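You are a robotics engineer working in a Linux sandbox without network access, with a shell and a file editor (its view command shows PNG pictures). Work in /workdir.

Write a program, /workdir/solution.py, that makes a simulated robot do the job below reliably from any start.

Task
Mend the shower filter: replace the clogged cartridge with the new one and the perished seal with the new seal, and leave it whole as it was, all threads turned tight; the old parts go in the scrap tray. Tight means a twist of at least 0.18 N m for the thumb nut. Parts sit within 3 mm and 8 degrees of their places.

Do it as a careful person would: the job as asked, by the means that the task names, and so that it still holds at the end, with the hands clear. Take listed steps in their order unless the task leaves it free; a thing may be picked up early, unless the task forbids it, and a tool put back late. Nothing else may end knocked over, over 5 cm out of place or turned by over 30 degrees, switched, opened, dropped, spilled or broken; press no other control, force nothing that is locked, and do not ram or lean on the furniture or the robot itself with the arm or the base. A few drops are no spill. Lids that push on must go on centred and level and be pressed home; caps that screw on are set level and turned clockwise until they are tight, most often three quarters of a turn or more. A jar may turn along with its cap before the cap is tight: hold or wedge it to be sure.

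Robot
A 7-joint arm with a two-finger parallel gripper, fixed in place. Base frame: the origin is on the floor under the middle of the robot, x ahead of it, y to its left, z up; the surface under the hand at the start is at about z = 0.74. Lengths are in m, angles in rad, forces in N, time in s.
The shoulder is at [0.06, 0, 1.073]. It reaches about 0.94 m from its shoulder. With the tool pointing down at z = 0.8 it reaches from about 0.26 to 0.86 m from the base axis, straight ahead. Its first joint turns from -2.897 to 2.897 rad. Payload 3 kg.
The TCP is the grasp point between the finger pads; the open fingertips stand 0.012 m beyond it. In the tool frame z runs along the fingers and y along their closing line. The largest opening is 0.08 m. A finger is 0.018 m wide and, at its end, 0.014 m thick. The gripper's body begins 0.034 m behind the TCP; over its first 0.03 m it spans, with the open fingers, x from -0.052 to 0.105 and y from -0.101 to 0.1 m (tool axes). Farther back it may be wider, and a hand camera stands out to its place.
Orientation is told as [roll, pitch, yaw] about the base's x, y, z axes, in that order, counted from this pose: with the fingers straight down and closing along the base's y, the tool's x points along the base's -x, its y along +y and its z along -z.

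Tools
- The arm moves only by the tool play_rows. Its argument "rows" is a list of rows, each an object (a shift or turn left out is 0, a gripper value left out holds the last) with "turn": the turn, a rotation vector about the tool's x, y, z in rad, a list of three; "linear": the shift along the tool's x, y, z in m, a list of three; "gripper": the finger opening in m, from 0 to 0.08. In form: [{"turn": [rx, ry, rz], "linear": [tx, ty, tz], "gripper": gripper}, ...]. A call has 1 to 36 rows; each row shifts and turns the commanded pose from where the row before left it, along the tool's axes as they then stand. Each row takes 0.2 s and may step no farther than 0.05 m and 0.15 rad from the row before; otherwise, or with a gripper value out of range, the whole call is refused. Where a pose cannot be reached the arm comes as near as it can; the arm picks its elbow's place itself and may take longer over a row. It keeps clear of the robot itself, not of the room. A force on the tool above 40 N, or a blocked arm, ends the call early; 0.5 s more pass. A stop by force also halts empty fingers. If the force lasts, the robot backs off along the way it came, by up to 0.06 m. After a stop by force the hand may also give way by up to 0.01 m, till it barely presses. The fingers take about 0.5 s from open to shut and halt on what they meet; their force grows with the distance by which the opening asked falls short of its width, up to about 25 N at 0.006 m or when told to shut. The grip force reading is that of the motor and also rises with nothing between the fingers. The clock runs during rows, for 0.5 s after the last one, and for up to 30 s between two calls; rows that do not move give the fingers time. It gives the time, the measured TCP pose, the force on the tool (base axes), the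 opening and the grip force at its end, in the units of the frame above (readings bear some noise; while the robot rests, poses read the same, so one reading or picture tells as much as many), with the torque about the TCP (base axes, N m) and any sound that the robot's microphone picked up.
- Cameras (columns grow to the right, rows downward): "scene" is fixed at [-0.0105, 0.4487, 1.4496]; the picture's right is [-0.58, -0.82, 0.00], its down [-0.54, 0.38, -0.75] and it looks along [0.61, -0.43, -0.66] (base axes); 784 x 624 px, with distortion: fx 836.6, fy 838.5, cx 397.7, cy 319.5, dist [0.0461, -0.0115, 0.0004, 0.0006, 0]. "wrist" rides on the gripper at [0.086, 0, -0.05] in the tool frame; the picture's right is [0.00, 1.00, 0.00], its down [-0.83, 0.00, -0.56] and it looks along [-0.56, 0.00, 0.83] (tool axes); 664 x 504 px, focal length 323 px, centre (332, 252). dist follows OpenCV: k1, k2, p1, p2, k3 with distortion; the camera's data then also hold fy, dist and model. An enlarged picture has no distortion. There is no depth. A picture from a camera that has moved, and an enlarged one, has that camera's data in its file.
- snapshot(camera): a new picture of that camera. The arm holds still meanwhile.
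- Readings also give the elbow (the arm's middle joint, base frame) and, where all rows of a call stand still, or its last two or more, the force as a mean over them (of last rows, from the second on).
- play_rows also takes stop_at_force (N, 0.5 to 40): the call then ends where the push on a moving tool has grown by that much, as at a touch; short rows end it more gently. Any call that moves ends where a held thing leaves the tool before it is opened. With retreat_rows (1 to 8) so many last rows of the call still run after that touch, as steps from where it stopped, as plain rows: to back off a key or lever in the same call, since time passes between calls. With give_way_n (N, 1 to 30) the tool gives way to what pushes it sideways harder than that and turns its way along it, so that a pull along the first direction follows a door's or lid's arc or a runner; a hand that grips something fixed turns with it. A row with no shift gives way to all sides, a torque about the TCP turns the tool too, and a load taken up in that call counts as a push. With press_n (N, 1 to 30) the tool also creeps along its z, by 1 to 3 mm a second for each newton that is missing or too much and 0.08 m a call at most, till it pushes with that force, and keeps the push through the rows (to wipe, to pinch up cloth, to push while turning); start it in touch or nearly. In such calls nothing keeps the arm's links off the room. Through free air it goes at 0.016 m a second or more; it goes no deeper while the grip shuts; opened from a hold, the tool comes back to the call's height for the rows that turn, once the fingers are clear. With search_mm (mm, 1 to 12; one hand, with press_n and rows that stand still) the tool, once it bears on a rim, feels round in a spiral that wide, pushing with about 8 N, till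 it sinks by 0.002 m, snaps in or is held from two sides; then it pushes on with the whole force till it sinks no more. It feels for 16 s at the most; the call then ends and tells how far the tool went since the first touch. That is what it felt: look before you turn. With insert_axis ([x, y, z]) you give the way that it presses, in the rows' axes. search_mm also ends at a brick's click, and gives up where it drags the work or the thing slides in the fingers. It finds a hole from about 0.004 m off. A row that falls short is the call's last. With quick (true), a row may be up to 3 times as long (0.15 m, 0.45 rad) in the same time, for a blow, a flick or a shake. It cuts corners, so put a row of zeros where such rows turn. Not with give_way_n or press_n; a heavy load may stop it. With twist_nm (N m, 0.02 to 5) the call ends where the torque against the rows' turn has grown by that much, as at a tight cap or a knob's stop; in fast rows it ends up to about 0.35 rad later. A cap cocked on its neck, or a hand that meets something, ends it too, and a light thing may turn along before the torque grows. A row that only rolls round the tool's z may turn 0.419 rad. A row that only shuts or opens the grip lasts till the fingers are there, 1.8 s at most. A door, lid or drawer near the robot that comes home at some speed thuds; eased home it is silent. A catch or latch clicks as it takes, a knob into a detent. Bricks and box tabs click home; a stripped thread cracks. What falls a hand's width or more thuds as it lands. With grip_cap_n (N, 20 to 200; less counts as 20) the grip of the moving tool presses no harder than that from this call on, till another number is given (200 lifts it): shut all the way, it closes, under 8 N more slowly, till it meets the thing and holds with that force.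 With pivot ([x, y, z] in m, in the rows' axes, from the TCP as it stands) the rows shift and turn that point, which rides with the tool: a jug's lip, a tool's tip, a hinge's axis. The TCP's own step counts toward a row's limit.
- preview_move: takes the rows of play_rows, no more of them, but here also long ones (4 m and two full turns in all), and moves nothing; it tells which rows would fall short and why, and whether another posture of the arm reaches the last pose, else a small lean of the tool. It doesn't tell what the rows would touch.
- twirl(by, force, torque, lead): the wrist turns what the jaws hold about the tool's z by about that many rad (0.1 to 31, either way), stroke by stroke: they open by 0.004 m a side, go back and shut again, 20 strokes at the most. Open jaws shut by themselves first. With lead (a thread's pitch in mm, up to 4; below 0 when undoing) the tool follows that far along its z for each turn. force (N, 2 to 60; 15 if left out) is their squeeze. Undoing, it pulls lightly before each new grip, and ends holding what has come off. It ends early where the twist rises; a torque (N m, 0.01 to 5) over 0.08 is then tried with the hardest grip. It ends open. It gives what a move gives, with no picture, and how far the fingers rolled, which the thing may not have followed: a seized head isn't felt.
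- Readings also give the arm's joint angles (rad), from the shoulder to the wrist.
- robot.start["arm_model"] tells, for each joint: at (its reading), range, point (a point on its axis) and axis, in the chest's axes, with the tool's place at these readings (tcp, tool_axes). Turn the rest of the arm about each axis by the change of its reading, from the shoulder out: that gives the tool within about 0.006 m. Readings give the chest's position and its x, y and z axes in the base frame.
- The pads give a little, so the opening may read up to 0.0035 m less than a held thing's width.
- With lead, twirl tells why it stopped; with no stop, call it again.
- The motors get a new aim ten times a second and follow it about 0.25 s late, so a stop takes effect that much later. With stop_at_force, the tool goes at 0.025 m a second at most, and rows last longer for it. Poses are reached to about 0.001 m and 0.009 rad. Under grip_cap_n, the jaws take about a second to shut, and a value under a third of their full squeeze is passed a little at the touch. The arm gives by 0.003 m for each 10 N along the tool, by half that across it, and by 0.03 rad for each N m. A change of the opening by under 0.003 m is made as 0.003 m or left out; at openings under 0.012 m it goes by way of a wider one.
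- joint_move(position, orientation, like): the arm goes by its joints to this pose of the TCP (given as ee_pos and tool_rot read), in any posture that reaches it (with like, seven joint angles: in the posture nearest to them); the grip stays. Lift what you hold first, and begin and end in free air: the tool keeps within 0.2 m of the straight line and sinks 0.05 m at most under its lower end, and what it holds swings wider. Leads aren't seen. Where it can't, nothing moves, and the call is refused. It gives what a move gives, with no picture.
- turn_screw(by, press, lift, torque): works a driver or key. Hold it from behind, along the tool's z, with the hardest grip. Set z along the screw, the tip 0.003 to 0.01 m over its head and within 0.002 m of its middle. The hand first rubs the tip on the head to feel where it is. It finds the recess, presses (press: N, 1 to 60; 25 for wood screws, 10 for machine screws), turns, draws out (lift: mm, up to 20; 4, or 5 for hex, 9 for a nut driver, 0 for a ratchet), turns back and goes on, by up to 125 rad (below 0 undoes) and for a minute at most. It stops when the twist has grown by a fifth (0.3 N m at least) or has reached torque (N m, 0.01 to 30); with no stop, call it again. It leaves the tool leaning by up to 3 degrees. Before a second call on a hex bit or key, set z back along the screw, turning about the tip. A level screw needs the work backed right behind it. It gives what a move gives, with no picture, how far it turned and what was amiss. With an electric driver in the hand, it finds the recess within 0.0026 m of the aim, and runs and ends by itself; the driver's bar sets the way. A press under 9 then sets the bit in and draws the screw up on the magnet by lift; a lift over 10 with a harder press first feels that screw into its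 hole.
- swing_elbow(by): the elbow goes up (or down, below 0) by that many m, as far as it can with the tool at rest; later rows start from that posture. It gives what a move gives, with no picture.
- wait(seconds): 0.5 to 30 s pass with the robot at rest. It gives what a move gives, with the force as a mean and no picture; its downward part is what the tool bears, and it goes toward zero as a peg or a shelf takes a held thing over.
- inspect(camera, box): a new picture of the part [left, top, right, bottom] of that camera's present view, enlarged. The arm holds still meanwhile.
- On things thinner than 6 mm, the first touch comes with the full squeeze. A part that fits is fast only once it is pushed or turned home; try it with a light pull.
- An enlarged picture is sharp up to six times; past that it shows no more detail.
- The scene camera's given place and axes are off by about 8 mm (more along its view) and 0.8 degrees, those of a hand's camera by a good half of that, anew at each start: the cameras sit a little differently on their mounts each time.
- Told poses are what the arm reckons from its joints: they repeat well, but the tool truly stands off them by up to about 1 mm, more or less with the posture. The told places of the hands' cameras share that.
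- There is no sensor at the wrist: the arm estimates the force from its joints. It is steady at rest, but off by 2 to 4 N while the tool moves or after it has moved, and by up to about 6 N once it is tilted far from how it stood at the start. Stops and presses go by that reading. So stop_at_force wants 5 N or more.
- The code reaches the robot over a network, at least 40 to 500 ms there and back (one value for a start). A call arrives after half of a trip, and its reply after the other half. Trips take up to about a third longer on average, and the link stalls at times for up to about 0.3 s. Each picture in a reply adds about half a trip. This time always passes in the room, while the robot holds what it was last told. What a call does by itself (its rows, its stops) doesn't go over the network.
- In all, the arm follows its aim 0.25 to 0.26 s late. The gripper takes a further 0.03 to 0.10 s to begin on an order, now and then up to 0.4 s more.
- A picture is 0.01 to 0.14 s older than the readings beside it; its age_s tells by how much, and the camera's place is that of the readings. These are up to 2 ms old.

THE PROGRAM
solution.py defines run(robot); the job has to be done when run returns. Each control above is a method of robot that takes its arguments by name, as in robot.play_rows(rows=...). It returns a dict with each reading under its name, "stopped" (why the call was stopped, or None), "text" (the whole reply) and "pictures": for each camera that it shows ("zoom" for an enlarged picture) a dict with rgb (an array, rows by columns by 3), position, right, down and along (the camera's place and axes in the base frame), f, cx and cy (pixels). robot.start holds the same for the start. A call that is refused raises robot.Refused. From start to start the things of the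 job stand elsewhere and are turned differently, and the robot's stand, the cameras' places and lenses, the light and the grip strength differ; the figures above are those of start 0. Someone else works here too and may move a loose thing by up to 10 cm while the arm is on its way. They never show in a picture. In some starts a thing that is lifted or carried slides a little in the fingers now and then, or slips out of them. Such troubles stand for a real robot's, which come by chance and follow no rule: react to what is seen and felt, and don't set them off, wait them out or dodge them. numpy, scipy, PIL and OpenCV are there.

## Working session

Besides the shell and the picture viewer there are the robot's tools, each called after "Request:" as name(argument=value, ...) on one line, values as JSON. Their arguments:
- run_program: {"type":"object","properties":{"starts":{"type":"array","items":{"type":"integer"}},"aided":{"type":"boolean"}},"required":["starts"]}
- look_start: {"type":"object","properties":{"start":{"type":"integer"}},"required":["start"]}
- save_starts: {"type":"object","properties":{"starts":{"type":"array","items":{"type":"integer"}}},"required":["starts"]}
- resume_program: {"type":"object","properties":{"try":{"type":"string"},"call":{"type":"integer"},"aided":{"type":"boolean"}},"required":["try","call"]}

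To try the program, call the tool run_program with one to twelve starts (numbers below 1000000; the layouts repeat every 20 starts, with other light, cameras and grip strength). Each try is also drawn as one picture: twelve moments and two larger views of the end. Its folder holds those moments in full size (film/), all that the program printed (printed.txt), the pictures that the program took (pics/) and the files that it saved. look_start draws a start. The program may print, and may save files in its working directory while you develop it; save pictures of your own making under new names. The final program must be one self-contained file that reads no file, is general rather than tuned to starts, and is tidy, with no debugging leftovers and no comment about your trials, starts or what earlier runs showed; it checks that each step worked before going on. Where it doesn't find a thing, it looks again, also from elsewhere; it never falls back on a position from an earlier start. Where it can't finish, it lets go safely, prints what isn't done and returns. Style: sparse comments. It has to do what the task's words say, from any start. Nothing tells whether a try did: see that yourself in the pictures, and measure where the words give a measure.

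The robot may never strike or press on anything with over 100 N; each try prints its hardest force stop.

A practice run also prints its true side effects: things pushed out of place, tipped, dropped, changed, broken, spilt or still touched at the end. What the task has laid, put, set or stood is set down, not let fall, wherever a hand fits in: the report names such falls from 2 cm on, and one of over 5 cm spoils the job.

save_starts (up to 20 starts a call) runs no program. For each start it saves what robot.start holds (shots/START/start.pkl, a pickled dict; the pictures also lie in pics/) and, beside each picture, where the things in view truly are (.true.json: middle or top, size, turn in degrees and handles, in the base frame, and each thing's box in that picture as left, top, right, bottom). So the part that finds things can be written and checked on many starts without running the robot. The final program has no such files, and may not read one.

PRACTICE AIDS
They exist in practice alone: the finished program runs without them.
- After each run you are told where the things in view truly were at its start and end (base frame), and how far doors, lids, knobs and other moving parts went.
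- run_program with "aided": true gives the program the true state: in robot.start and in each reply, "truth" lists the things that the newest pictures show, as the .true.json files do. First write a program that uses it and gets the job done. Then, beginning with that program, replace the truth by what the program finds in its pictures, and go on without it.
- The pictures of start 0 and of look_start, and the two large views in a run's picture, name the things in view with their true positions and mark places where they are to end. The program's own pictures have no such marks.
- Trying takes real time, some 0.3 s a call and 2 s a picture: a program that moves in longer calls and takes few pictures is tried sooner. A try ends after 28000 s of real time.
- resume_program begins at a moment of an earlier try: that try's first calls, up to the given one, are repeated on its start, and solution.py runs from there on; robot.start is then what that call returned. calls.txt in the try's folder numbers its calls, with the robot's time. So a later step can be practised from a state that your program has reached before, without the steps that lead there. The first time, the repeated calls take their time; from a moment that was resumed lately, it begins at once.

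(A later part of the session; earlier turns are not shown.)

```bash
        guesses = [slide_shape(shape, self.resting(part, spot, axis), view, 0.04)
                   for axis in self.axes_at_rest(part) for view in views]
        guesses = sorted(guesses, key=lambda g: -g.score)[:6]
        fits = [self.refine(part, self.resting(part, g.centre, g.axis), views) for g in guesses]
        best = max(fits, key=lambda p: p.score)
        for guess in guesses[:3] if best.score < 0.75 else []:
            free = fit_shape(shape, guess, views, np.array([0.01] * 3 + [0.3] * 3), reach=0.008)
            if free.score > best.score + 0.15 and guess.score > 0.15:
                best = free
        if best.score < SURE:
            return None
        if part is self.nut:
            facing = max(views, key=lambda v: abs(unit(v.origin - best.centre) @ best.axis))
            towards = best.axis * np.sign((facing.origin - best.centre) @ best.axis)
            best.axis = -towards if hole_contrast(shape, best, facing) > 0.3 else towards
        return best

    def seated(self, part):
        """Looks whether a part is on the rod; how far above its seat, or None."""
        seat = self.on_rod(part)
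        self.travel(at(seat.centre, self.bench.level + ROD_TOP + HOVER), tool(azimuth(seat.centre)), 0.08)
        self.check_plate()
        view = self.eyes.look(seat.centre, part.shape.size + 0.02)
        slack = np.array([0.001, 0.001, 0.005, 0.02, 0.02, 0])
        pose = max((fit_shape(part.shape, self.on_rod(part, rise), [view], slack) for rise in (0, THREAD)),
                   key=lambda p: p.score)
        return pose.centre[2] - seat.centre[2] if pose.score > SURE else None

    def search(self, part, near):
        """Finds a part that is not where it was."""
        self.stack = [p for p in self.stack if p is not part]
        part.pose, tried = None, []
        rise = self.seated(part) if apart(near, self.bench.plate.xy) < 0.03 else None
        if rise is not None:
            part.pose = self.on_rod(part, rise)
            self.stack.append(part)
            return
        lookouts = self.viewpoints(at(near, self.bench.level), 2, height=0.22)
        lookouts += [(at(xy, self.bench.level + 0.36), tool(yaw + twist)) for twist in (0, 2.6) for xy, yaw in LOOKOUTS]
        for position, rot in lookouts:
            self.travel(position, rot, 0.08)
            for guess in self.candidates(part, self.look())[:3]:
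                if sum(apart(guess.centre, spot) < 0.02 for spot in tried) < 2:
                    tried.append(guess.centre)
                    part.pose = self.examine(part, guess.centre)
                    if part.pose is not None:
                        return
        raise Trouble(f'the {part.name} was not found')

    def check_grasp(self):
        """Measures how the held part sits in the fingers."""
        arm, part, known = self.arm, self.held, self.held_pose()
        view = self.look_at(part, known.centre, 0.012)
        slack = np.array([0.003, 0.0005, 0.004, 0.02, 0.1, 0])
        best = fit_shape(part.shape, known, [view], slack, arm.rot)
        if best.score < 0.75:
            for slide, swing in product((0, 0.006, 0.012), (-0.4, -0.2, 0, 0.2, 0.4)):
                spin = turn(swing * arm.rot[:, 1])
                start = Pose(arm.position + spin @ (known.centre - arm.position) + slide * arm.rot[:, 2], spin @ known.axis)
                fit = fit_shape(part.shape, start, [view], slack, arm.rot)
                best = fit if fit.score > best.score + 0.03 else best
        if best.score > 0.35:
            self.in_hand = Pose((best.centre - arm.position) @ arm.rot, best.axis @ arm.rot, best.score)

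    # Planning and moving

    def sightline(self, room, centre, position, rot):
        """Whether the hand's camera sees a place from a pose."""
        eye = position + rot @ self.eyes.place
        line = centre + np.outer(np.linspace(0.15, 1, 20), eye - centre)
        return room.margin(line, np.zeros(3), np.eye(3)) >= 0

    def viewpoints(self, spot, count, height=0.09):
        """Poses that see a place from different sides."""
        room, points, options, chosen = self.room(), hand_points(0.08), [], []
        for yaw, back in product(YAWS, (0.0, 0.05, 0.1, 0.2)):
            rot = tool(azimuth(spot) + yaw)
            xy = spot[:2] - back * unit(spot[:2]) * np.sign(np.hypot(*spot[:2]) - 0.5)
            position = at(xy, max(spot[2] + height + back / 2, room.lowest(points, xy, rot) + 0.02))
            ray = unit(((spot - position) @ rot - self.eyes.place) @ self.eyes.axes)
            if reachable(position, rot) and ray[2] > 0.88:
                hidden = not self.sightline(room, spot + 0.005 * UP, position, rot)
                options.append((yaw, position, rot, 0.1 * abs(yaw) + 3 * back + 2 * position[2] + hidden))
        for _ in range(count if options else 0):
            chosen.append(min(options, key=lambda o: o[3] + sum(max(0, 1.5 - abs(o[0] - c[0])) for c in chosen)))
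        return [option[1:3] for option in chosen]

    def travel(self, position, rot, opening=None):
        """Goes to a pose over whatever stands on the way; keeps a held part low."""
        arm, room = self.arm, self.room()
        opening = None if self.held else opening
        points = self.moving_points(max(arm.opening, opening or 0))
        start, end = (np.hstack([p, *yaw_and_lean(r, p)]) for p, r in ((arm.aim, arm.aim_rot), (position, rot)))
        count = int(max(apart(start, end) / 0.01, np.abs(end - start)[3:].max() / 0.08)) + 2
        path = np.linspace(start, end, count)
        floor = np.array([room.lowest(points, p, tool(p[3], p[4:])) for p in path]) + 0.015
        if self.held:
            floor = np.maximum(floor, self.bench.level + 0.03 + np.max(points[:, 2]))
            steps = np.abs(np.subtract.outer(np.arange(count), np.arange(count)))
            path[:, 2] = np.max(floor - 2 * apart(start, end) / count * np.maximum(steps - 1, 0), axis=1)
        else:
            path[:, 2] = np.maximum(path[:, 2], floor.max() + 0.005)
        if opening is not None and abs(opening - arm.opening) > 3 * MM:
            arm.follow(path[:1], 0.12)
        else:
            opening = None
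        if arm.follow(np.vstack([path, end]), 0.07 if self.held else 0.16, opening=opening):
            raise Trouble('the arm met something on its way')

    def plan_grasp(self, part, upright):
        """A pose and an opening from which the fingers close across the part."""
        shape, pose, room = part.shape, part.pose, self.room(part)
        body, options = shape_points(shape, pose), []
        standing = abs(pose.axis[2]) > 0.97
        yaws = azimuth(pose.centre) + YAWS if standing else azimuth(pose.axis) + np.array([0, np.pi])
        leans = LEANS if not standing or upright and pose.axis[2] < 0 else [0.0]
        for yaw, lean, opening in product(yaws, leans, (part.gape, 2 * shape.radius + 0.007)):
            rot = tool(yaw, (0, lean))
            end = pose.axis * np.sign(-rot[:, 2] @ pose.axis + 1e-6)
            along = part.hold - shape.height / 2 if standing else max(shape.height / 2 - 0.018, 0)
            position = pose.centre + along * end
            position -= rot[:, 2] * max(0, -PALM + 2 * MM - np.min((body - position) @ rot[:, 2]))
            tips = finger(opening, 1) @ rot.T + position
            position[2] += max(0, body[:, 2].min() + 1.4 * MM - tips[:, 2].min())
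            hover = position + HOVER * UP
            if not (reachable(position, rot) and reachable(hover, rot)):
                continue
            axis = (end if shape.reversible else pose.axis) @ rot
            needed = np.arctan2(axis[0], -axis[2])
            cost = 0.004 * abs(lean) + 0.002 * abs(yaw_and_lean(rot, position)[0] - azimuth(position))
            cost += 0.03 * abs(needed - np.clip(needed, LEANS[0], LEANS[-1])) * upright + (part.gape - opening)
            cost += 0.01 * (not self.sightline(room, pose.centre + shape.height / 2 * UP, hover, rot))
            margin = room.margin(hand_points(opening), position, rot) if part not in self.stack else 0.02
            options.append((margin - cost - 0.1 * (margin < 0), position, rot, opening))
        if not options:
            raise Trouble(f'the {part.name} is out of reach')
        return max(options, key=lambda option: option[0])[1:]

    def levelled(self, yaw):
        """The tool's turn that brings the held part as nearly upright as the hand can lean."""
        axis = self.in_hand.axis
        axis = -axis if self.held.shape.reversible and axis[2] > 0 else axis
        lean = np.arctan2(axis[0], -axis[2])
        return tool(yaw, (0, np.clip(lean, LEANS[0], LEANS[-1]) if abs(lean) > 0.03 else 0.0))

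    def plan_release(self, spots, upright):
        """The pose that sets the held part on the best of some (xy, cost) spots."""
        room, points, options = self.room(), self.moving_points(self.held.gape), []
        for (xy, cost), yaw in product(spots, YAWS[::2]):
            rot = self.levelled(azimuth(xy) + yaw) if upright else tool(azimuth(xy) + yaw)
            position = self.resting(self.held, xy, rot @ self.in_hand.axis).centre - rot @ self.in_hand.centre
            if reachable(position, rot) and reachable(position + 2 * HOVER * UP, rot):
                margin = room.margin(points, position + 2 * MM * UP, rot)
                options.append((margin - cost - 0.002 * abs(yaw) - 0.1 * (margin < 0), position, rot))
        if not options:
            raise Trouble(f'there is no place for the {self.held.name}')
        return max(options, key=lambda option: option[0])[1:]

    # Handling

    def close_on(self, part):
        arm = self.arm
        arm.grip(0)
        if abs(arm.opening - 2 * part.shape.radius + 1 * MM) < 3.5 * MM:
            return True
        arm.grip(part.gape)
        return False

    def take_hold(self, part):
        arm = self.arm
        centre = (part.pose.centre - arm.position) @ arm.rot
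        self.held, self.in_hand, arm.loaded = part, Pose(centre * [1, 0, 1], part.pose.axis @ arm.rot), True

    def let_go(self):
        part, part.pose = self.held, self.held_pose()
        self.arm.grip(part.gape)
        self.held = None

    def lift_off_rod(self, part):
        self.take_hold(part)
        self.stack.remove(part)
        clear = self.arm.aim + (ROD_TOP - part.seat + 0.012) * UP
        if self.arm.feel(clear, force=8, speed=0.025):
            raise Trouble(f'the {part.name} is stuck')

    def try_to_pick(self, part, upright):
        arm = self.arm
        if part.pose is None:
            self.search(part, self.bench.tray.xy)
        position, rot, opening = self.plan_grasp(part, upright)
        self.travel(position + HOVER * UP, rot, opening)
        for height in (HOVER, 0):
            expected = part.pose
            if part in self.stack:
                if height and self.check_plate() > 4 * MM:
                    return False
            else:
                found = self.refine(part, expected, [self.look_at(part, expected.centre)])
                if found.score < (SURE if height else 0.3):
                    self.search(part, expected.centre)
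                    return False
                part.pose = found
                if apart(found.centre, expected.centre) > (6 * MM if height else 3 * MM):
                    return False
            if height:
                position = position + at(part.pose.centre - expected.centre, 0)
                arm.move(position + HOVER * UP, rot)
                if arm.feel(position, rot, speed=0.025):
                    arm.move(arm.aim + 1.5 * MM * UP, speed=0.02)
                    if arm.position[2] > position[2] + 4.5 * MM:
                        return False
        if not self.close_on(part):
            return False
        if part in self.stack:
            self.lift_off_rod(part)
        else:
            self.take_hold(part)
            arm.move(arm.aim + 0.02 * UP, speed=0.03)
        return True

    def pick(self, part, upright):
        """Takes a part. If it has to be upright and is not, it is stood up on the table first."""
        for _ in range(10):
            if not self.try_to_pick(part, upright):
                continue
            self.check_grasp()
            lean = angle_between(self.in_hand.axis, -UP)
            if not upright or (min(lean, np.pi - lean) if part.shape.reversible else lean) < 0.2:
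                return
            self.park(part)
        raise Trouble(f'the {part.name} could not be picked up')

    def set_down(self, position, rot):
        arm = self.arm
        arm.move(position + 0.008 * UP, rot, speed=0.025, touch=8)
        if not arm.feel(position - 0.008 * UP, rot, force=5, speed=0.008):
            arm.feel(position - 0.02 * UP, rot, force=5, speed=0.008)
        self.let_go()

    def park(self, part):
        """Sets the held part on a free piece of the table."""
        spots = self.bench.free_spots(self.room(), self.arm.aim)
        position, rot = self.plan_release(spots, upright=True)
        self.travel(position + 0.025 * UP, rot)
        self.check_grasp()
        self.set_down(*self.plan_release([(self.held_pose().centre[:2], 0)], upright=True))
        tilt = part.pose.tilt
        stands = (min(tilt, np.pi - tilt) if part.shape.reversible else tilt) < 0.5
        spot = part.pose.centre
        part.pose = self.resting(part, spot)
        self.arm.move(self.arm.aim + HOVER * UP)
        found = self.refine(part, part.pose, [self.look_at(part, part.pose.centre)])
        if stands and found.score > SURE:
            part.pose = found
        else:
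            self.search(part, spot)
        return True

    def discard(self, part):
        """Sets the held part in the scrap tray."""
        bench = self.bench
        for _ in range(4):
            local = [(x, y) for x in np.arange(-0.04, 0.041, 0.01) for y in (-0.02, -0.01, 0, 0.01, 0.02)]
            spots = [(bench.scrap.world(p), 0.15 * np.hypot(abs(p[0]) - 0.035, p[1])) for p in local]
            spots = [(xy, cost + 0.01 * apart(xy, bench.plate.xy)) for xy, cost in spots]
            position, rot = self.plan_release(spots, upright=part.shape.half_height(self.held_pose().axis) < 0.03)
            self.travel(position + 0.055 * UP, rot)
            if self.check_scrap() < 0.012:
                break
        self.check_grasp()
        position[2] = self.arm.position[2] + (self.resting(part, position, self.held_pose().axis).centre
                                              - self.held_pose().centre)[2]
        self.set_down(position, rot)
        low = part.pose.centre[2] - part.shape.half_height(part.pose.axis) < bench.level + 0.012
        return low and self.in_scrap(part)

    def in_scrap(self, part):
        return part not in self.stack and self.bench.scrap.inset(part.pose.centre) > part.shape.radius / 2

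    def lower_onto_rod(self, part, yaw, depth):
        """Lowers the held part over the rod until its underside is less than `depth` above its seat."""
        arm, bench = self.arm, self.bench
        above = ROD_TOP - part.seat + 0.008

        def place(rise, shift=0.0):
            rot = self.levelled(azimuth(bench.plate.xy) + yaw)
            position = self.on_rod(part, rise).centre - rot @ self.in_hand.centre + shift
            return at(position, max(position[2], bench.level + ROD_TOP - PALM + 1 * MM)), rot

        self.travel(*place(above + 0.008))
        shifts = [0.0, 0.0] + [r * MM * heading(a) for r in (1.5, 3) for a in np.arange(0, 6, np.pi / 3)]
        for shift in shifts:
            while self.check_plate() > 4 * MM:
                self.travel(*place(above + 0.008))
            self.check_grasp()
            arm.move(*place(above, shift), speed=0.03)
            if not arm.feel(*place(max(above - 0.016, 0), shift), force=5, speed=0.008):
                if not arm.feel(*place(min(0.005, above - 0.016), shift), speed=0.025):
                    arm.feel(*place(-0.003, shift), force=5, speed=0.008)
            if part is self.nut:
                arm.spin(-STROKE / 2, rate=0.2, press_n=5)
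            if self.held_pose().centre[2] < self.on_rod(part, depth).centre[2]:
                return
            arm.move(at(arm.aim, place(above + 0.008)[0][2]), speed=0.025)
            arm.move(*place(above + 0.008))
        raise Trouble(f'the {part.name} does not go onto the rod')

    def mount(self, part):
        """Puts the held part in its place in the filter."""
        self.lower_onto_rod(part, 0.0, 4 * MM)
        self.let_go()
        self.search(part, self.bench.plate.xy)
        return self.mounted(part)

    def mounted(self, part):
        return part in self.stack and part.pose.centre[2] < self.on_rod(part, 2.5 * MM).centre[2]

    def bring(self, part, deliver, arrived, upright=True):
        """Takes a part and delivers it, finding it again if it slips."""
        for _ in range(8):
            try:
                if self.held is not part:
                    self.pick(part, upright)
                if deliver(part):
                    return
            except Dropped:
                self.recover(part)
                if arrived(part):
                    return
        raise Trouble(f'the {part.name} could not be put in its place')

    def recover(self, part):
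        spot, self.held = self.held_pose().centre, None
        self.arm.grip(0.08)
        self.robot.wait(seconds=2)
        self.search(part, spot)

    # The thumb nut

    def around_nut(self, yaw, rise):
        """Brings the open fingers round the nut on the rod."""
        arm, nut = self.arm, self.nut
        for _ in range(6):
            rot = tool(azimuth(self.bench.plate.xy) + yaw)
            place = self.on_rod(nut, rise + nut.hold - NUT.height / 2).centre
            if np.linalg.norm(arm.position - place) < 6 * MM:
                arm.spin(azimuth(place) + yaw - arm.yaw)
            else:
                self.travel(place + 0.04 * UP, rot, nut.gape)
            if self.check_plate() < 4 * MM and not arm.feel(at(self.bench.plate.xy, place[2]), rot, force=8):
                if self.close_on(nut):
                    return
            arm.move(arm.aim + 0.04 * UP)
        raise Trouble('the thumb nut could not be gripped')

    def unscrew(self):
        arm, nut = self.arm, self.nut
        for stroke in range(24):
            self.around_nut(STROKE_FROM, min(stroke * LEAD, THREAD))
            arm.spin(STROKE, LEAD, rate=0.3)
            rise = min((stroke + 1) * LEAD, THREAD)
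            nut.pose = self.on_rod(nut, rise)
            if rise == THREAD:
                start = arm.aim
                self.take_hold(nut)
                if not arm.move(start + 0.012 * UP, speed=0.01, touch=5):
                    self.stack.remove(nut)
                    return
                self.held = None
                arm.move(start, speed=0.02)
            arm.grip(nut.gape)
        raise Trouble('the thumb nut does not come off')

    def take_off_nut(self):
        try:
            self.unscrew()
        except Dropped:
            self.recover(self.nut)
        if self.held or self.nut in self.stack:
            self.bring(self.nut, self.park, self.parked, upright=False)

    def parked(self, part):
        return part not in self.stack and apart(part.pose.centre, self.bench.plate.xy) > 0.04

    def start_thread(self, nut):
        self.lower_onto_rod(nut, STROKE_FROM + STROKE, THREAD + 2 * MM)
        self.let_go()
        self.stack.append(nut)
        return True

    def mean_twist(self):
        readings = []
        for _ in range(4):
            self.arm.read(self.robot.wait(seconds=0.5))
            readings.append(self.arm.twist())
        return np.mean(readings)

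    def tighten(self):
        arm, nut, rise = self.arm, self.nut, THREAD
        for _ in range(24):
            self.around_nut(STROKE_FROM + STROKE, rise)
            before = arm.yaw
            stopped = arm.spin(-STROKE, -LEAD, rate=0.12, twist_nm=0.35)
            rise = max(rise - LEAD * (before - arm.yaw) / STROKE, 0)
            twist = self.mean_twist() if stopped else 0
            arm.grip(nut.gape)
            if stopped and twist - self.mean_twist() > 0.24 and rise < 2 * MM:
                nut.pose = self.on_rod(nut)
                return
        raise Trouble('the thumb nut does not get tight')

    def put_on_nut(self):
        self.bring(self.nut, self.start_thread, self.stack.__contains__)
        self.tighten()

    # The job

    def steps(self):
        return [
            ('finding the parts', self.survey),
            ('taking off the thumb nut', self.take_off_nut),
            ('scrapping the perished seal', lambda: self.bring(self.old_seal, self.discard, self.in_scrap, False)),
            ('taking off the cover', lambda: self.bring(self.cover, self.park, self.parked, False)),
            ('scrapping the clogged cartridge', lambda: self.bring(self.old_cartridge, self.discard, self.in_scrap, False)),
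            ('fitting the new cartridge', lambda: self.bring(self.new_cartridge, self.mount, self.mounted)),
            ('putting back the cover', lambda: self.bring(self.cover, self.mount, self.mounted)),
            ('fitting the new seal', lambda: self.bring(self.new_seal, self.mount, self.mounted)),
            ('screwing the thumb nut tight', self.put_on_nut),
        ]

    def withdraw(self):
        """Sets down what the hand still holds and lifts it clear."""
        arm = self.arm
        try:
            if self.held:
                self.park(self.held)
        except (Trouble, Dropped, self.robot.Refused):
            arm.loaded = False
            arm.feel(at(arm.aim, self.bench.level + TIP))
        arm.grip(min(arm.opening + 0.014, 0.08))
        arm.move(at(arm.aim, max(arm.aim[2], self.bench.level + 0.25)))


def run(robot):
    job = Job(robot)
    steps = job.steps()
    try:
        while steps:
            steps[0][1]()
            steps.pop(0)
    except (Trouble, robot.Refused) as trouble:
        print(f'Stopped: {trouble}. Not done: {", ".join(name for name, _ in steps)}.')
    try:
        job.withdraw()
    except (Trouble, robot.Refused) as trouble:
        print(f'The hand is not clear: {trouble}.')
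EOF
python3 - <<'EOF'
s=open('/workdir/src/b_arm.py').read()
s=s.replace('''    def ground(self, xy):''','''    def near_top(self, xy, reach):
        return any(self.read(self.top, xy[:2] + reach * share * heading(a)[:2])
                   for share in (0, 0.5, 1) for a in np.arange(0, 6, np.pi / 4))

    def free_spots(self, room, near):
        """Pairs of a bare place on the table and how awkward it is."""
        bare = self.distance(self.top & (room.grown[0] < self.level + MM))[::6, ::6].ravel()
        xy = self.xy[::6, ::6].reshape(-1, 2)
        radius = np.linalg.norm(xy, axis=1)
        cost = (0.05 * np.linalg.norm(xy - near[:2], axis=1) + 0.2 * np.maximum(0.1 - bare, 0)
                + 0.3 * np.maximum(np.abs(radius - 0.56) - 0.14, 0))
        return [(xy[i], cost[i]) for i in np.argsort(cost + (bare < 0.04))[:25]]

    def ground(self, xy):''')
open('/workdir/src/b_arm.py','w').write(s)
s=open('/workdir/src/a_vision.py').read()
s=s.replace("from functools import cached_property\n","from functools import cached_property\nfrom itertools import product\n")
open('/workdir/src/a_vision.py','w').write(s)
EOF
cat > src/z_dev.py <<'EOF'


# ---- development hook
import time as _time, traceback as _tb, pickle as _pk
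np.set_printoptions(precision=4, suppress=True, linewidth=200)
_S = dict(n=0, depth=0, f=None, truth={}, job=None, t=0)


def _log(*a):
    _S['f'].write('  ' * _S['depth'] + ' '.join(str(x) for x in a) + '\n')
    _S['f'].flush()


def _fmt(x):
    if isinstance(x, Part): return x.name
    if isinstance(x, Pose): return f'P({x.centre} ax{np.round(x.axis, 2)} s{x.score:.2f})'
    if isinstance(x, Rectangle): return f'R({x.xy} {np.degrees(x.yaw):.1f})'
    if isinstance(x, np.ndarray): return f'rot{np.round(np.hstack(yaw_and_lean(x, [1, 0.1])), 2)}' if x.shape == (3, 3) else str(x)
    if isinstance(x, (list, tuple)): return '[' + ','.join(_fmt(y) for y in x[:6]) + ']'
    if isinstance(x, (float, np.floating)): return f'{x:.4f}'
    if isinstance(x, View): return f'v{getattr(x, "n", "")}'
    if callable(x) or isinstance(x, Shape): return '_'
    return str(x)


def _true(name):
    t = _S['truth'].get(name)
    return f"TRUE {t['centre']} yaw{t['yaw']} tilt{t['tilt']} {t['foot_top_z']} @{t['n']}" if t else ''


_NAMES = {'cover': 'filter cover'}


def _trace(owner, name, enter=True):
    fn = globals()[name] if owner is None else getattr(owner, name)

    def wrapped(*a, **k):
        args = a if owner is None else a[1:]
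        head = name + '(' + ', '.join(_fmt(x) for x in args) + ')'
        if enter: _log('>', head); _S['depth'] += 1
        try:
            r = fn(*a, **k)
        except BaseException as e:
            if enter: _S['depth'] -= 1
            _log('!', name, repr(e)); raise
        if enter: _S['depth'] -= 1
        extra, job = '', _S['job']
        part = next((x for x in args if isinstance(x, Part)), None)
        if name == 'check_grasp':
            part = job.held; extra = f'in_hand {_fmt(job.in_hand)} world {_fmt(job.held_pose())}'
        if name in ('check_plate', 'measure_filter'): extra = f"{_fmt(job.bench.plate)} {_true('filter head')}"
        if name == 'measure_filter': extra += f' level {job.bench.level:.4f} mount {job.eyes.mount}'
        if name in ('check_scrap', 'find_trays'): extra = f"{_fmt(job.bench.scrap)} {_true('scrap tray')}"
        if name == 'search': extra = _fmt(part.pose)
        if part and name in ('refine', 'check_grasp', 'examine', 'seated', 'search', 'candidates'): extra += ' ' + _true(_NAMES.get(part.name, part.name))
        if r is not None or extra or not enter: _log('<', name if enter else head[:90], '=', _fmt(r), extra)
        return r
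    if owner is None: globals()[name] = wrapped
    else: setattr(owner, name, wrapped)


for _n in ('survey measure_filter examine seated search try_to_pick pick set_down park discard lower_onto_rod mount bring '
           'recover unscrew tighten withdraw travel around_nut lift_off_rod').split():
    _trace(Job, _n)
for _n in 'find_trays check_plate check_scrap candidates refine check_grasp plan_grasp mean_twist'.split():
    _trace(Job, _n, False)
for _n in 'fit_plate find_filter hole_contrast'.split():
    _trace(None, _n, False)
_job_init, _view_init = Job.__init__, View.__init__


def _ji(self, robot):
    _S['job'] = self; _job_init(self, robot)


def _vi(self, *a, **k):
    _view_init(self, *a, **k); self.n = _S['n']


Job.__init__, View.__init__ = _ji, _vi


class _Robot:
    def __init__(self, robot):
        self._r, self.start, self.Refused = robot, robot.start, robot.Refused

    def __getattr__(self, name):
        def call(**k):
            r = getattr(self._r, name)(**k)
            _S['n'] += 1
            if r.get('pictures'):
                for t in r.get('truth', []): _S['truth'][t['name']] = dict(t, n=_S['n'])
            opts = {a: b for a, b in k.items() if a != 'rows'}
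            if 'ee_pos' in r:
                extra = [l for l in r['text'].split('\n') if not l.startswith(('time', 'ee_pos', 'tool_rot', 'force:', 'ft_t', 'opening', 'grip_f', 'joint', 'elbow', 'chest', 'mean f'))]
                _log(f"#{_S['n']} {len(k.get('rows', []))}r {opts or ''} t={r['time']} p={r['ee_pos']} r={r['tool_rot']} F={r['force']} Tz={r['ft_torque'][2]} o={r['opening']}", *[e[:110] for e in extra])
            else:
                _log(f"#{_S['n']} {name} {opts}")
            return r
        return call


_run = run


def run(robot):
    _S['f'] = open('log.txt', 'w')
    t0 = _time.process_time()
    try:
        _run(_Robot(robot))
    except Exception:
        _log(_tb.format_exc()); print(_tb.format_exc()[-700:])
    _log('cpu', _time.process_time() - t0)
    job = _S['job']
    _pk.dump(dict(mount=job.eyes.mount, level=job.bench.level), open('state.pkl', 'wb'))
EOF
cat > mk.sh <<'EOF'
#!/bin/sh
cd /workdir; cat src/a_vision.py src/b_arm.py src/c_job.py > solution.py
[ "$1" = final ] || cat src/z_dev.py >> solution.py
python3 -m pyflakes solution.py 2>/dev/null; python3 -c "import ast;ast.parse(open('solution.py').read())"
EOF
chmod +x mk.sh; ./mk.sh; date
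```

```text
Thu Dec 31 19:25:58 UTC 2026
```

Request:
run_program(starts=[3], aided=true)

```text
start 3: the program ran to its end; ended at 421 s after 262 calls; force stops 0; side effects: none; picture: runs/012_start3/film.png
truly, at the start (base frame, m): filter head middle [0.661, 0.08, 0.817], turned -84.0 degrees; carbon block middle [0.661, 0.08, 0.811], turned -84.0 degrees; new cartridge middle [0.731, -0.086, 0.762], turned -91.0 degrees; filter cover middle [0.661, 0.08, 0.828], turned -84.0 degrees; new seal middle [0.73, -0.156, 0.748], turned -91.0 degrees; thumb nut middle [0.661, 0.08, 0.89], turned -84.0 degrees; clogged cartridge middle [0.661, 0.08, 0.847], turned -84.0 degrees; perished seal middle [0.661, 0.08, 0.875], turned -84.0 degrees; scrap top [0.71, 0.322, 0.744], turned -116.0 degrees; scrap tray middle [0.71, 0.322, 0.754], turned -116.0 degrees
truly, at the end (base frame, m): filter head middle [0.662, 0.08, 0.817], turned -83.0 degrees; carbon block middle [0.662, 0.08, 0.811], turned -83.0 degrees; new cartridge middle [0.662, 0.08, 0.847], turned -111.0 degrees; filter cover middle [0.661, 0.08, 0.828], turned -83.0 degrees; new seal middle [0.735, -0.155, 0.748], turned -86.0 degrees; thumb nut middle [0.513, 0.014, 0.75], turned -99.0 degrees; clogged cartridge middle [0.725, 0.36, 0.762], turned -63.0 degrees; perished seal middle [0.706, 0.314, 0.748], turned -90.0 degrees; scrap top [0.71, 0.322, 0.744], turned -116.0 degrees; filter tray middle [0.732, -0.116, 0.745], turned -90.0 degrees; yellow t-shirt middle [0.982, -0.381, 0.772], its own corners (two of the hem, then the upper outer ends) [[0.906, -0.386, 0.742], [0.976, -0.378, 0.741], [1.035, -0.475, 0.741], [0.929, -0.311, 0.741]], the middle of its top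 edge [1.074, -0.407, 0.742], 20% lying open
Stopped: the new seal could not be picked up. Not done: fitting the new seal, screwing the thumb nut tight.
```

```bash
cd /workdir; ls runs/012_start3; grep -v '^ *#' runs/012_start3/log.txt | grep -v 'travel\|fit_plate' | cut -c1-235 | sed 's/  */ /g' | awk 'NR<8 || NR>22' | head -120
```

```text
calls.txt
film
film.png
log.txt
pics
printed.txt
solution.py
state.pkl
> survey()
 < find_filter([v3,v5,v7], 0.7400) = R([0.6581 0.084 ] 96.0) 
 > measure_filter(R([0.6581 0.084 ] 96.0), [v3,v5,v7])
 < measure_filter = True R([0.6614 0.0813] 96.2) TRUE [0.661, 0.08, 0.817] yaw-84.0 tilt0 [0.74, 0.894] @15 level 0.7405 mount [-0.0027 0.0033 0.0066 -0.003 0.0025 0.008 ]
 < find_trays([v3,v5,v7,v9,v11,v13]) = True R([0.7114 0.3238] 63.0) TRUE [0.71, 0.322, 0.754] yaw-116.0 tilt0 [0.74, 0.768] @15
 < candidates(new cartridge, v7) = [P([ 0.732 -0.0854 0.7625] ax[0. 0. 1.] s0.84),P([0.7343 0.1119 0.7685] ax[0. 0. 1.] s0.47),P([0.7279 0.1294 0.7585] ax[0. 0. 1.] s0.46)] TRUE [0.731, -0.086, 0.762] yaw-91.0 tilt0 [0.744, 0.78] @
 < candidates(new seal, v7) = [P([ 0.726 -0.1542 0.7565] ax[0.92 0.38 0. ] s0.72)] TRUE [0.73, -0.156, 0.748] yaw-91.0 tilt0 [0.744, 0.753] @15
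 > around_nut(-1.4000, 0.0058)
 < check_plate() = 0.0002 R([0.662 0.0811] 96.8) TRUE [0.662, 0.08, 0.817] yaw-83.0 tilt0 [0.74, 0.894] @65
 > around_nut(-1.4000, 0.0067)
 < check_plate() = 0.0006 R([0.6623 0.0815] 96.7) TRUE [0.662, 0.08, 0.817] yaw-83.0 tilt0 [0.74, 0.894] @71
 > around_nut(-1.4000, 0.0070)
 < check_plate() = 0.0004 R([0.6623 0.0811] 96.7) TRUE [0.662, 0.08, 0.817] yaw-83.0 tilt0 [0.74, 0.894] @79
> bring(thumb nut, _, _)
 > park(thumb nut)
 ! park Dropped()
 > recover(thumb nut)
 > search(thumb nut, [0.542 0.063 0.8533])
 < candidates(thumb nut, v88) = [P([0.5137 0.0144 0.751 ] ax[-0. -0. -1.] s0.90),P([ 0.7505 -0.0997 0.7602] ax[-0.38 0.92 0. ] s0.69),P([0.8284 0.0701 0.7562] ax[-1. 0. 0.] s0.55),P([0.7844 0.1023 0.7562] ax[-0.71 -0.71 0. 
 > examine(thumb nut, [0.5137 0.0144 0.751 ])
 < refine(thumb nut, P([0.5157 0.0144 0.751 ] ax[0. 0. 1.] s0.00), [v90,v92]) = P([0.5137 0.0146 0.7534] ax[0. 0. 1.] s0.83) TRUE [0.513, 0.014, 0.75] yaw-99.0 tilt180 [0.74, 0.761] @92
 < refine(thumb nut, P([0.5137 0.0144 0.751 ] ax[-0. -0. -1.] s0.00), [v90,v92]) = P([0.5136 0.0145 0.7513] ax[ 0. 0. -1.] s0.89) TRUE [0.513, 0.014, 0.75] yaw-99.0 tilt180 [0.74, 0.761] @92
 < refine(thumb nut, P([0.5137 0.0144 0.7562] ax[0.71 0.71 0. ] s0.00), [v90,v92]) = P([0.514 0.0151 0.7564] ax[ 0.67 0.74 -0. ] s0.28) TRUE [0.513, 0.014, 0.75] yaw-99.0 tilt180 [0.74, 0.761] @92
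 < refine(thumb nut, P([0.5129 0.0143 0.7562] ax[-0.71 -0.71 0. ] s0.00), [v90,v92]) = P([0.5135 0.0145 0.7563] ax[-0.66 -0.75 0. ] s0.33) TRUE [0.513, 0.014, 0.75] yaw-99.0 tilt180 [0.74, 0.761] @92
 < refine(thumb nut, P([0.5128 0.0143 0.7562] ax[-0.71 -0.71 0. ] s0.00), [v90,v92]) = P([0.5135 0.0145 0.7563] ax[-0.66 -0.75 0. ] s0.32) TRUE [0.513, 0.014, 0.75] yaw-99.0 tilt180 [0.74, 0.761] @92
 < refine(thumb nut, P([0.5137 0.0144 0.7562] ax[0.71 0.71 0. ] s0.00), [v90,v92]) = P([0.514 0.0151 0.7564] ax[0.67 0.74 0. ] s0.28) TRUE [0.513, 0.014, 0.75] yaw-99.0 tilt180 [0.74, 0.761] @92
 < hole_contrast(_, P([0.5136 0.0145 0.7513] ax[ 0. 0. -1.] s0.89), v90) = 0.7621 
 < examine = P([0.5136 0.0145 0.7513] ax[ 0. 0. -1.] s0.89) TRUE [0.513, 0.014, 0.75] yaw-99.0 tilt180 [0.74, 0.761] @92
 < search = None P([0.5136 0.0145 0.7513] ax[ 0. 0. -1.] s0.89) TRUE [0.513, 0.014, 0.75] yaw-99.0 tilt180 [0.74, 0.761] @92
> bring(perished seal, _, _, False)
 > pick(perished seal, False)
 > try_to_pick(perished seal, False)
 < plan_grasp(perished seal, False) = [[0.6623 0.0811 0.885 ],rot[0.12 0. 0. ],0.0380] 
 < check_plate() = 0.0001 R([0.6622 0.0812] 96.8) TRUE [0.662, 0.08, 0.817] yaw-83.0 tilt0 [0.74, 0.894] @95
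 > lift_off_rod(perished seal)
 < try_to_pick = True 
 < check_grasp() = None in_hand P([-0.0017 0.0003 0.0094] ax[ 0.02 0.01 -1. ] s0.80) world P([0.6636 0.0818 0.9078] ax[-0.02 0. 1. ] s0.00) TRUE [0.661, 0.081, 0.908] yaw-83.0 tilt0 [0.903, 0.912] @102
 > discard(perished seal)
 < check_scrap() = 0.0025 R([0.7089 0.3238] 66.0) TRUE [0.71, 0.322, 0.754] yaw-116.0 tilt0 [0.74, 0.768] @104
 < check_grasp() = None in_hand P([0.0001 0.0002 0.0085] ax[ 0. 0. -1.] s0.52) world P([0.7061 0.3144 0.8053] ax[-0. 0. 1.] s0.00) TRUE [0.706, 0.313, 0.804] yaw-90.0 tilt0 [0.8, 0.809] @105
 > set_down([0.7051 0.3146 0.7576], rot[0.02 0. 0. ])
 < discard = True 
> bring(cover, _, _, False)
 > pick(cover, False)
 > try_to_pick(cover, False)
 < plan_grasp(cover, False) = [[0.6622 0.0812 0.8655],rot[0.12 0. 0. ],0.0720] 
 < check_plate() = 0.0002 R([0.6624 0.0811] 96.7) TRUE [0.662, 0.08, 0.817] yaw-83.0 tilt0 [0.74, 0.894] @113
 > lift_off_rod(cover)
 < try_to_pick = True 
 < check_grasp() = None in_hand P([-0.0009 0.0002 0.0366] ax[ 0.01 -0. -1. ] s0.69) world P([0.6637 0.0812 0.9488] ax[-0.01 -0. 1. ] s0.00) TRUE [0.662, 0.08, 0.948] yaw-83.0 tilt0 [0.905, 0.991] @118
 > park(cover)
 < check_grasp() = None in_hand P([-0.0001 0.0001 0.0364] ax[ 0.01 -0. -1. ] s0.79) world P([0.4998 0.1358 0.8096] ax[-0. -0.01 1. ] s0.00) TRUE [0.499, 0.135, 0.809] yaw-76.0 tilt0 [0.766, 0.852] @120
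 > set_down([0.4998 0.1357 0.8201], rot[0.27 0. 0. ])
 < refine(cover, P([0.5001 0.1363 0.7835] ax[0. 0. 1.] s0.00), [v127]) = P([0.5001 0.1363 0.7837] ax[0. 0. 1.] s0.79) TRUE [0.499, 0.136, 0.783] yaw-75.0 tilt0 [0.74, 0.826] @127
 < park = True 
> bring(clogged cartridge, _, _, False)
 > pick(clogged cartridge, False)
 > try_to_pick(clogged cartridge, False)
 < plan_grasp(clogged cartridge, False) = [[0.6624 0.0811 0.865 ],rot[0.12 0. 0. ],0.0580] 
 < check_plate() = 0.0002 R([0.6622 0.0811] 96.7) TRUE [0.662, 0.08, 0.817] yaw-83.0 tilt0 [0.74, 0.894] @130
 > lift_off_rod(clogged cartridge)
 < try_to_pick = True 
 < check_grasp() = None in_hand P([-0.0006 0.0004 0.017 ] ax[ 0.01 -0. -1. ] s0.85) world P([0.6632 0.0818 0.9244] ax[-0.01 -0. 1. ] s0.00) TRUE [0.662, 0.081, 0.924] yaw-82.0 tilt0 [0.906, 0.942] @135
 > discard(clogged cartridge)
 < check_scrap() = 0.0056 R([0.7139 0.3263] 66.0) TRUE [0.71, 0.322, 0.754] yaw-116.0 tilt0 [0.74, 0.768] @137
 < check_grasp() = None in_hand P([-0.0005 -0.0001 0.0175] ax[ 0.01 -0. -1. ] s0.86) world P([0.7255 0.3602 0.8181] ax[-0.01 -0.01 1. ] s0.00) TRUE [0.725, 0.359, 0.817] yaw-63.0 tilt0 [0.799, 0.835] @138
 > set_down([0.7247 0.3597 0.7803], rot[0.46 0. 0. ])
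 < discard = True 
> bring(new cartridge, _, _)
 > pick(new cartridge, True)
 > try_to_pick(new cartridge, True)
 < plan_grasp(new cartridge, True) = [[ 0.732 -0.0854 0.78 ],rot[0.48 0. 0. ],0.0580] 
 < refine(new cartridge, P([ 0.732 -0.0854 0.7625] ax[0. 0. 1.] s0.84), [v145]) = P([ 0.7321 -0.0855 0.7629] ax[0. 0. 1.] s0.80) TRUE [0.731, -0.086, 0.762] yaw-91.0 tilt0 [0.744, 0.78] @145
 < refine(new cartridge, P([ 0.7321 -0.0855 0.7629] ax[0. 0. 1.] s0.80), [v148]) = P([ 0.732 -0.0856 0.7629] ax[0. 0. 1.] s0.86) TRUE [0.731, -0.086, 0.762] yaw-91.0 tilt0 [0.744, 0.78] @148
 < try_to_pick = True 
 < check_grasp() = None in_hand P([-0.0001 -0.0001 0.0162] ax[ 0. -0. -1.] s0.84) world P([ 0.7323 -0.0854 0.784 ] ax[-0. -0. 1.] s0.00) TRUE [0.731, -0.086, 0.783] yaw-91.0 tilt0 [0.765, 0.801] @151
 > mount(new cartridge)
 > lower_onto_rod(new cartridge, 0.0000, 0.0040)
 < check_plate() = 0.0003 R([0.6625 0.081 ] 96.7) TRUE [0.662, 0.08, 0.817] yaw-83.0 tilt0 [0.74, 0.894] @153
 < check_grasp() = None in_hand P([-0.0003 0.0003 0.0165] ax[ 0.01 -0. -1. ] s0.84) world P([0.663 0.0809 0.9283] ax[-0.01 -0. 1. ] s0.00) TRUE [0.662, 0.08, 0.928] yaw-112.0 tilt0 [0.91, 0.946] @154
 > search(new cartridge, [0.6625 0.081 ])
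 > seated(new cartridge)
 < check_plate() = 0.0002 R([0.6623 0.0811] 96.8) TRUE [0.662, 0.08, 0.817] yaw-83.0 tilt0 [0.74, 0.894] @162
 < seated = 0.0002 TRUE [0.662, 0.08, 0.847] yaw-111.0 tilt0 [0.829, 0.865] @163
 < search = None P([0.6623 0.0811 0.8477] ax[0. 0. 1.] s0.00) TRUE [0.662, 0.08, 0.847] yaw-111.0 tilt0 [0.829, 0.865] @163
 < mount = True 
> bring(cover, _, _)
 > pick(cover, True)
 > try_to_pick(cover, True)
 < plan_grasp(cover, True) = [[0.5001 0.1363 0.8207],rot[0.27 0. 0. ],0.0720] 
 < refine(cover, P([0.5001 0.1363 0.7837] ax[0. 0. 1.] s0.79), [v166]) = P([0.5001 0.1364 0.7839] ax[0. 0. 1.] s0.77) TRUE [0.499, 0.136, 0.783] yaw-75.0 tilt0 [0.74, 0.826] @166
 < refine(cover, P([0.5001 0.1364 0.7839] ax[0. 0. 1.] s0.77), [v169]) = P([0.5 0.1363 0.7838] ax[-0. -0. 1.] s0.79) TRUE [0.499, 0.136, 0.783] yaw-75.0 tilt0 [0.74, 0.826] @169
 < try_to_pick = True 
 < check_grasp() = None in_hand P([0. 0.0001 0.0369] ax[ 0. 0. -1.] s0.78) world P([0.4998 0.136 0.8034] ax[-0. -0. 1.] s0.00) TRUE [0.499, 0.135, 0.803] yaw-75.0 tilt0 [0.76, 0.846] @172
 > mount(cover)
 > lower_onto_rod(cover, 0.0000, 0.0040)
 < check_plate() = 0.0002 R([0.6624 0.0809] 96.7) TRUE [0.662, 0.08, 0.817] yaw-83.0 tilt0 [0.74, 0.894] @174
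 < check_grasp() = None in_hand P([-0.0006 0. 0.0367] ax[ 0.01 0. -1. ] s0.69) world P([0.6636 0.0815 0.9535] ax[-0.01 0. 1. ] s0.00) TRUE [0.662, 0.081, 0.953] yaw-83.0 tilt0 [0.91, 0.996] @175
 > search(cover, [0.6624 0.0809])
 > seated(cover)
 < check_plate() = 0.0002 R([0.6625 0.0811] 96.7) TRUE [0.662, 0.08, 0.817] yaw-83.0 tilt0 [0.74, 0.894] @185
 < seated = 0.0006 TRUE [0.661, 0.08, 0.828] yaw-83.0 tilt0 [0.785, 0.871] @186
 < search = None P([0.6625 0.0811 0.8291] ax[0. 0. 1.] s0.00) TRUE [0.661, 0.08, 0.828] yaw-83.0 tilt0 [0.785, 0.871] @186
 < mount = True 
> bring(new seal, _, _)
 > pick(new seal, True)
 > try_to_pick(new seal, True)
 < plan_grasp(new seal, True) = [[ 0.726 -0.1542 0.7606],rot[ 0.39 -0. -0.44],0.0380] 
 < refine(new seal, P([ 0.726 -0.1542 0.7565] ax[0.92 0.38 0. ] s0.72), [v189]) = P([ 0.7254 -0.159 0.7564] ax[0.87 0.49 0. ] s0.36) TRUE [0.73, -0.156, 0.748] yaw-91.0 tilt0 [0.744, 0.753] @189
 > search(new seal, [ 0.726 -0.1542 0.7565])
 < candidates(new seal, v192) = [P([ 0.7325 -0.1556 0.749 ] ax[0. 0. 1.] s0.79)] TRUE [0.73, -0.156, 0.748] yaw-91.0 tilt0 [0.744, 0.753] @192
 > examine(new seal, [ 0.7325 -0.1556 0.749 ])
 < refine(new seal, P([ 0.7319 -0.1555 0.749 ] ax[0. 0. 1.] s0.00), [v194,v196]) = P([ 0.7316 -0.1553 0.7495] ax[0. 0. 1.] s1.00) TRUE [0.73, -0.156, 0.748] yaw-91.0 tilt0 [0.744, 0.753] @196
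 < refine(new seal, P([ 0.7315 -0.1547 0.749 ] ax[0. 0. 1.] s0.00), [v194,v196]) = P([ 0.7316 -0.1553 0.7495] ax[0. 0. 1.] s1.00) TRUE [0.73, -0.156, 0.748] yaw-91.0 tilt0 [0.744, 0.753] @196
 < refine(new seal, P([ 0.7313 -0.1595 0.7565] ax[0. 1. 0.] s0.00), [v194,v196]) = P([ 0.7316 -0.1588 0.7565] ax[-0.09 1. 0. ] s0.32) TRUE [0.73, -0.156, 0.748] yaw-91.0 tilt0 [0.744, 0.753] @196
 < refine(new seal, P([ 0.7313 -0.1595 0.7565] ax[0.38 0.92 0. ] s0.00), [v194,v196]) = P([ 0.7315 -0.1603 0.7565] ax[0.08 1. 0. ] s0.19) TRUE [0.73, -0.156, 0.748] yaw-91.0 tilt0 [0.744, 0.753] @196
 < refine(new seal, P([ 0.7279 -0.1546 0.7565] ax[-0.92 0.38 0. ] s0.00), [v194,v196]) = P([ 0.7282 -0.1542 0.7567] ax[-0.93 0.37 0. ] s0.30) TRUE [0.73, -0.156, 0.748] yaw-91.0 tilt0 [0.744, 0.753] @196
 < refine(new seal, P([ 0.7273 -0.1545 0.7565] ax[1. 0. 0.] s0.00), [v194,v196]) = P([ 0.7281 -0.1542 0.7564] ax[ 0.94 -0.35 0. ] s0.31) TRUE [0.73, -0.156, 0.748] yaw-91.0 tilt0 [0.744, 0.753] @196
 < examine = P([ 0.7316 -0.1553 0.7495] ax[0. 0. 1.] s1.00) TRUE [0.73, -0.156, 0.748] yaw-91.0 tilt0 [0.744, 0.753] @196
 < search = None P([ 0.7316 -0.1553 0.7495] ax[0. 0. 1.] s1.00) TRUE [0.73, -0.156, 0.748] yaw-91.0 tilt0 [0.744, 0.753] @196
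```

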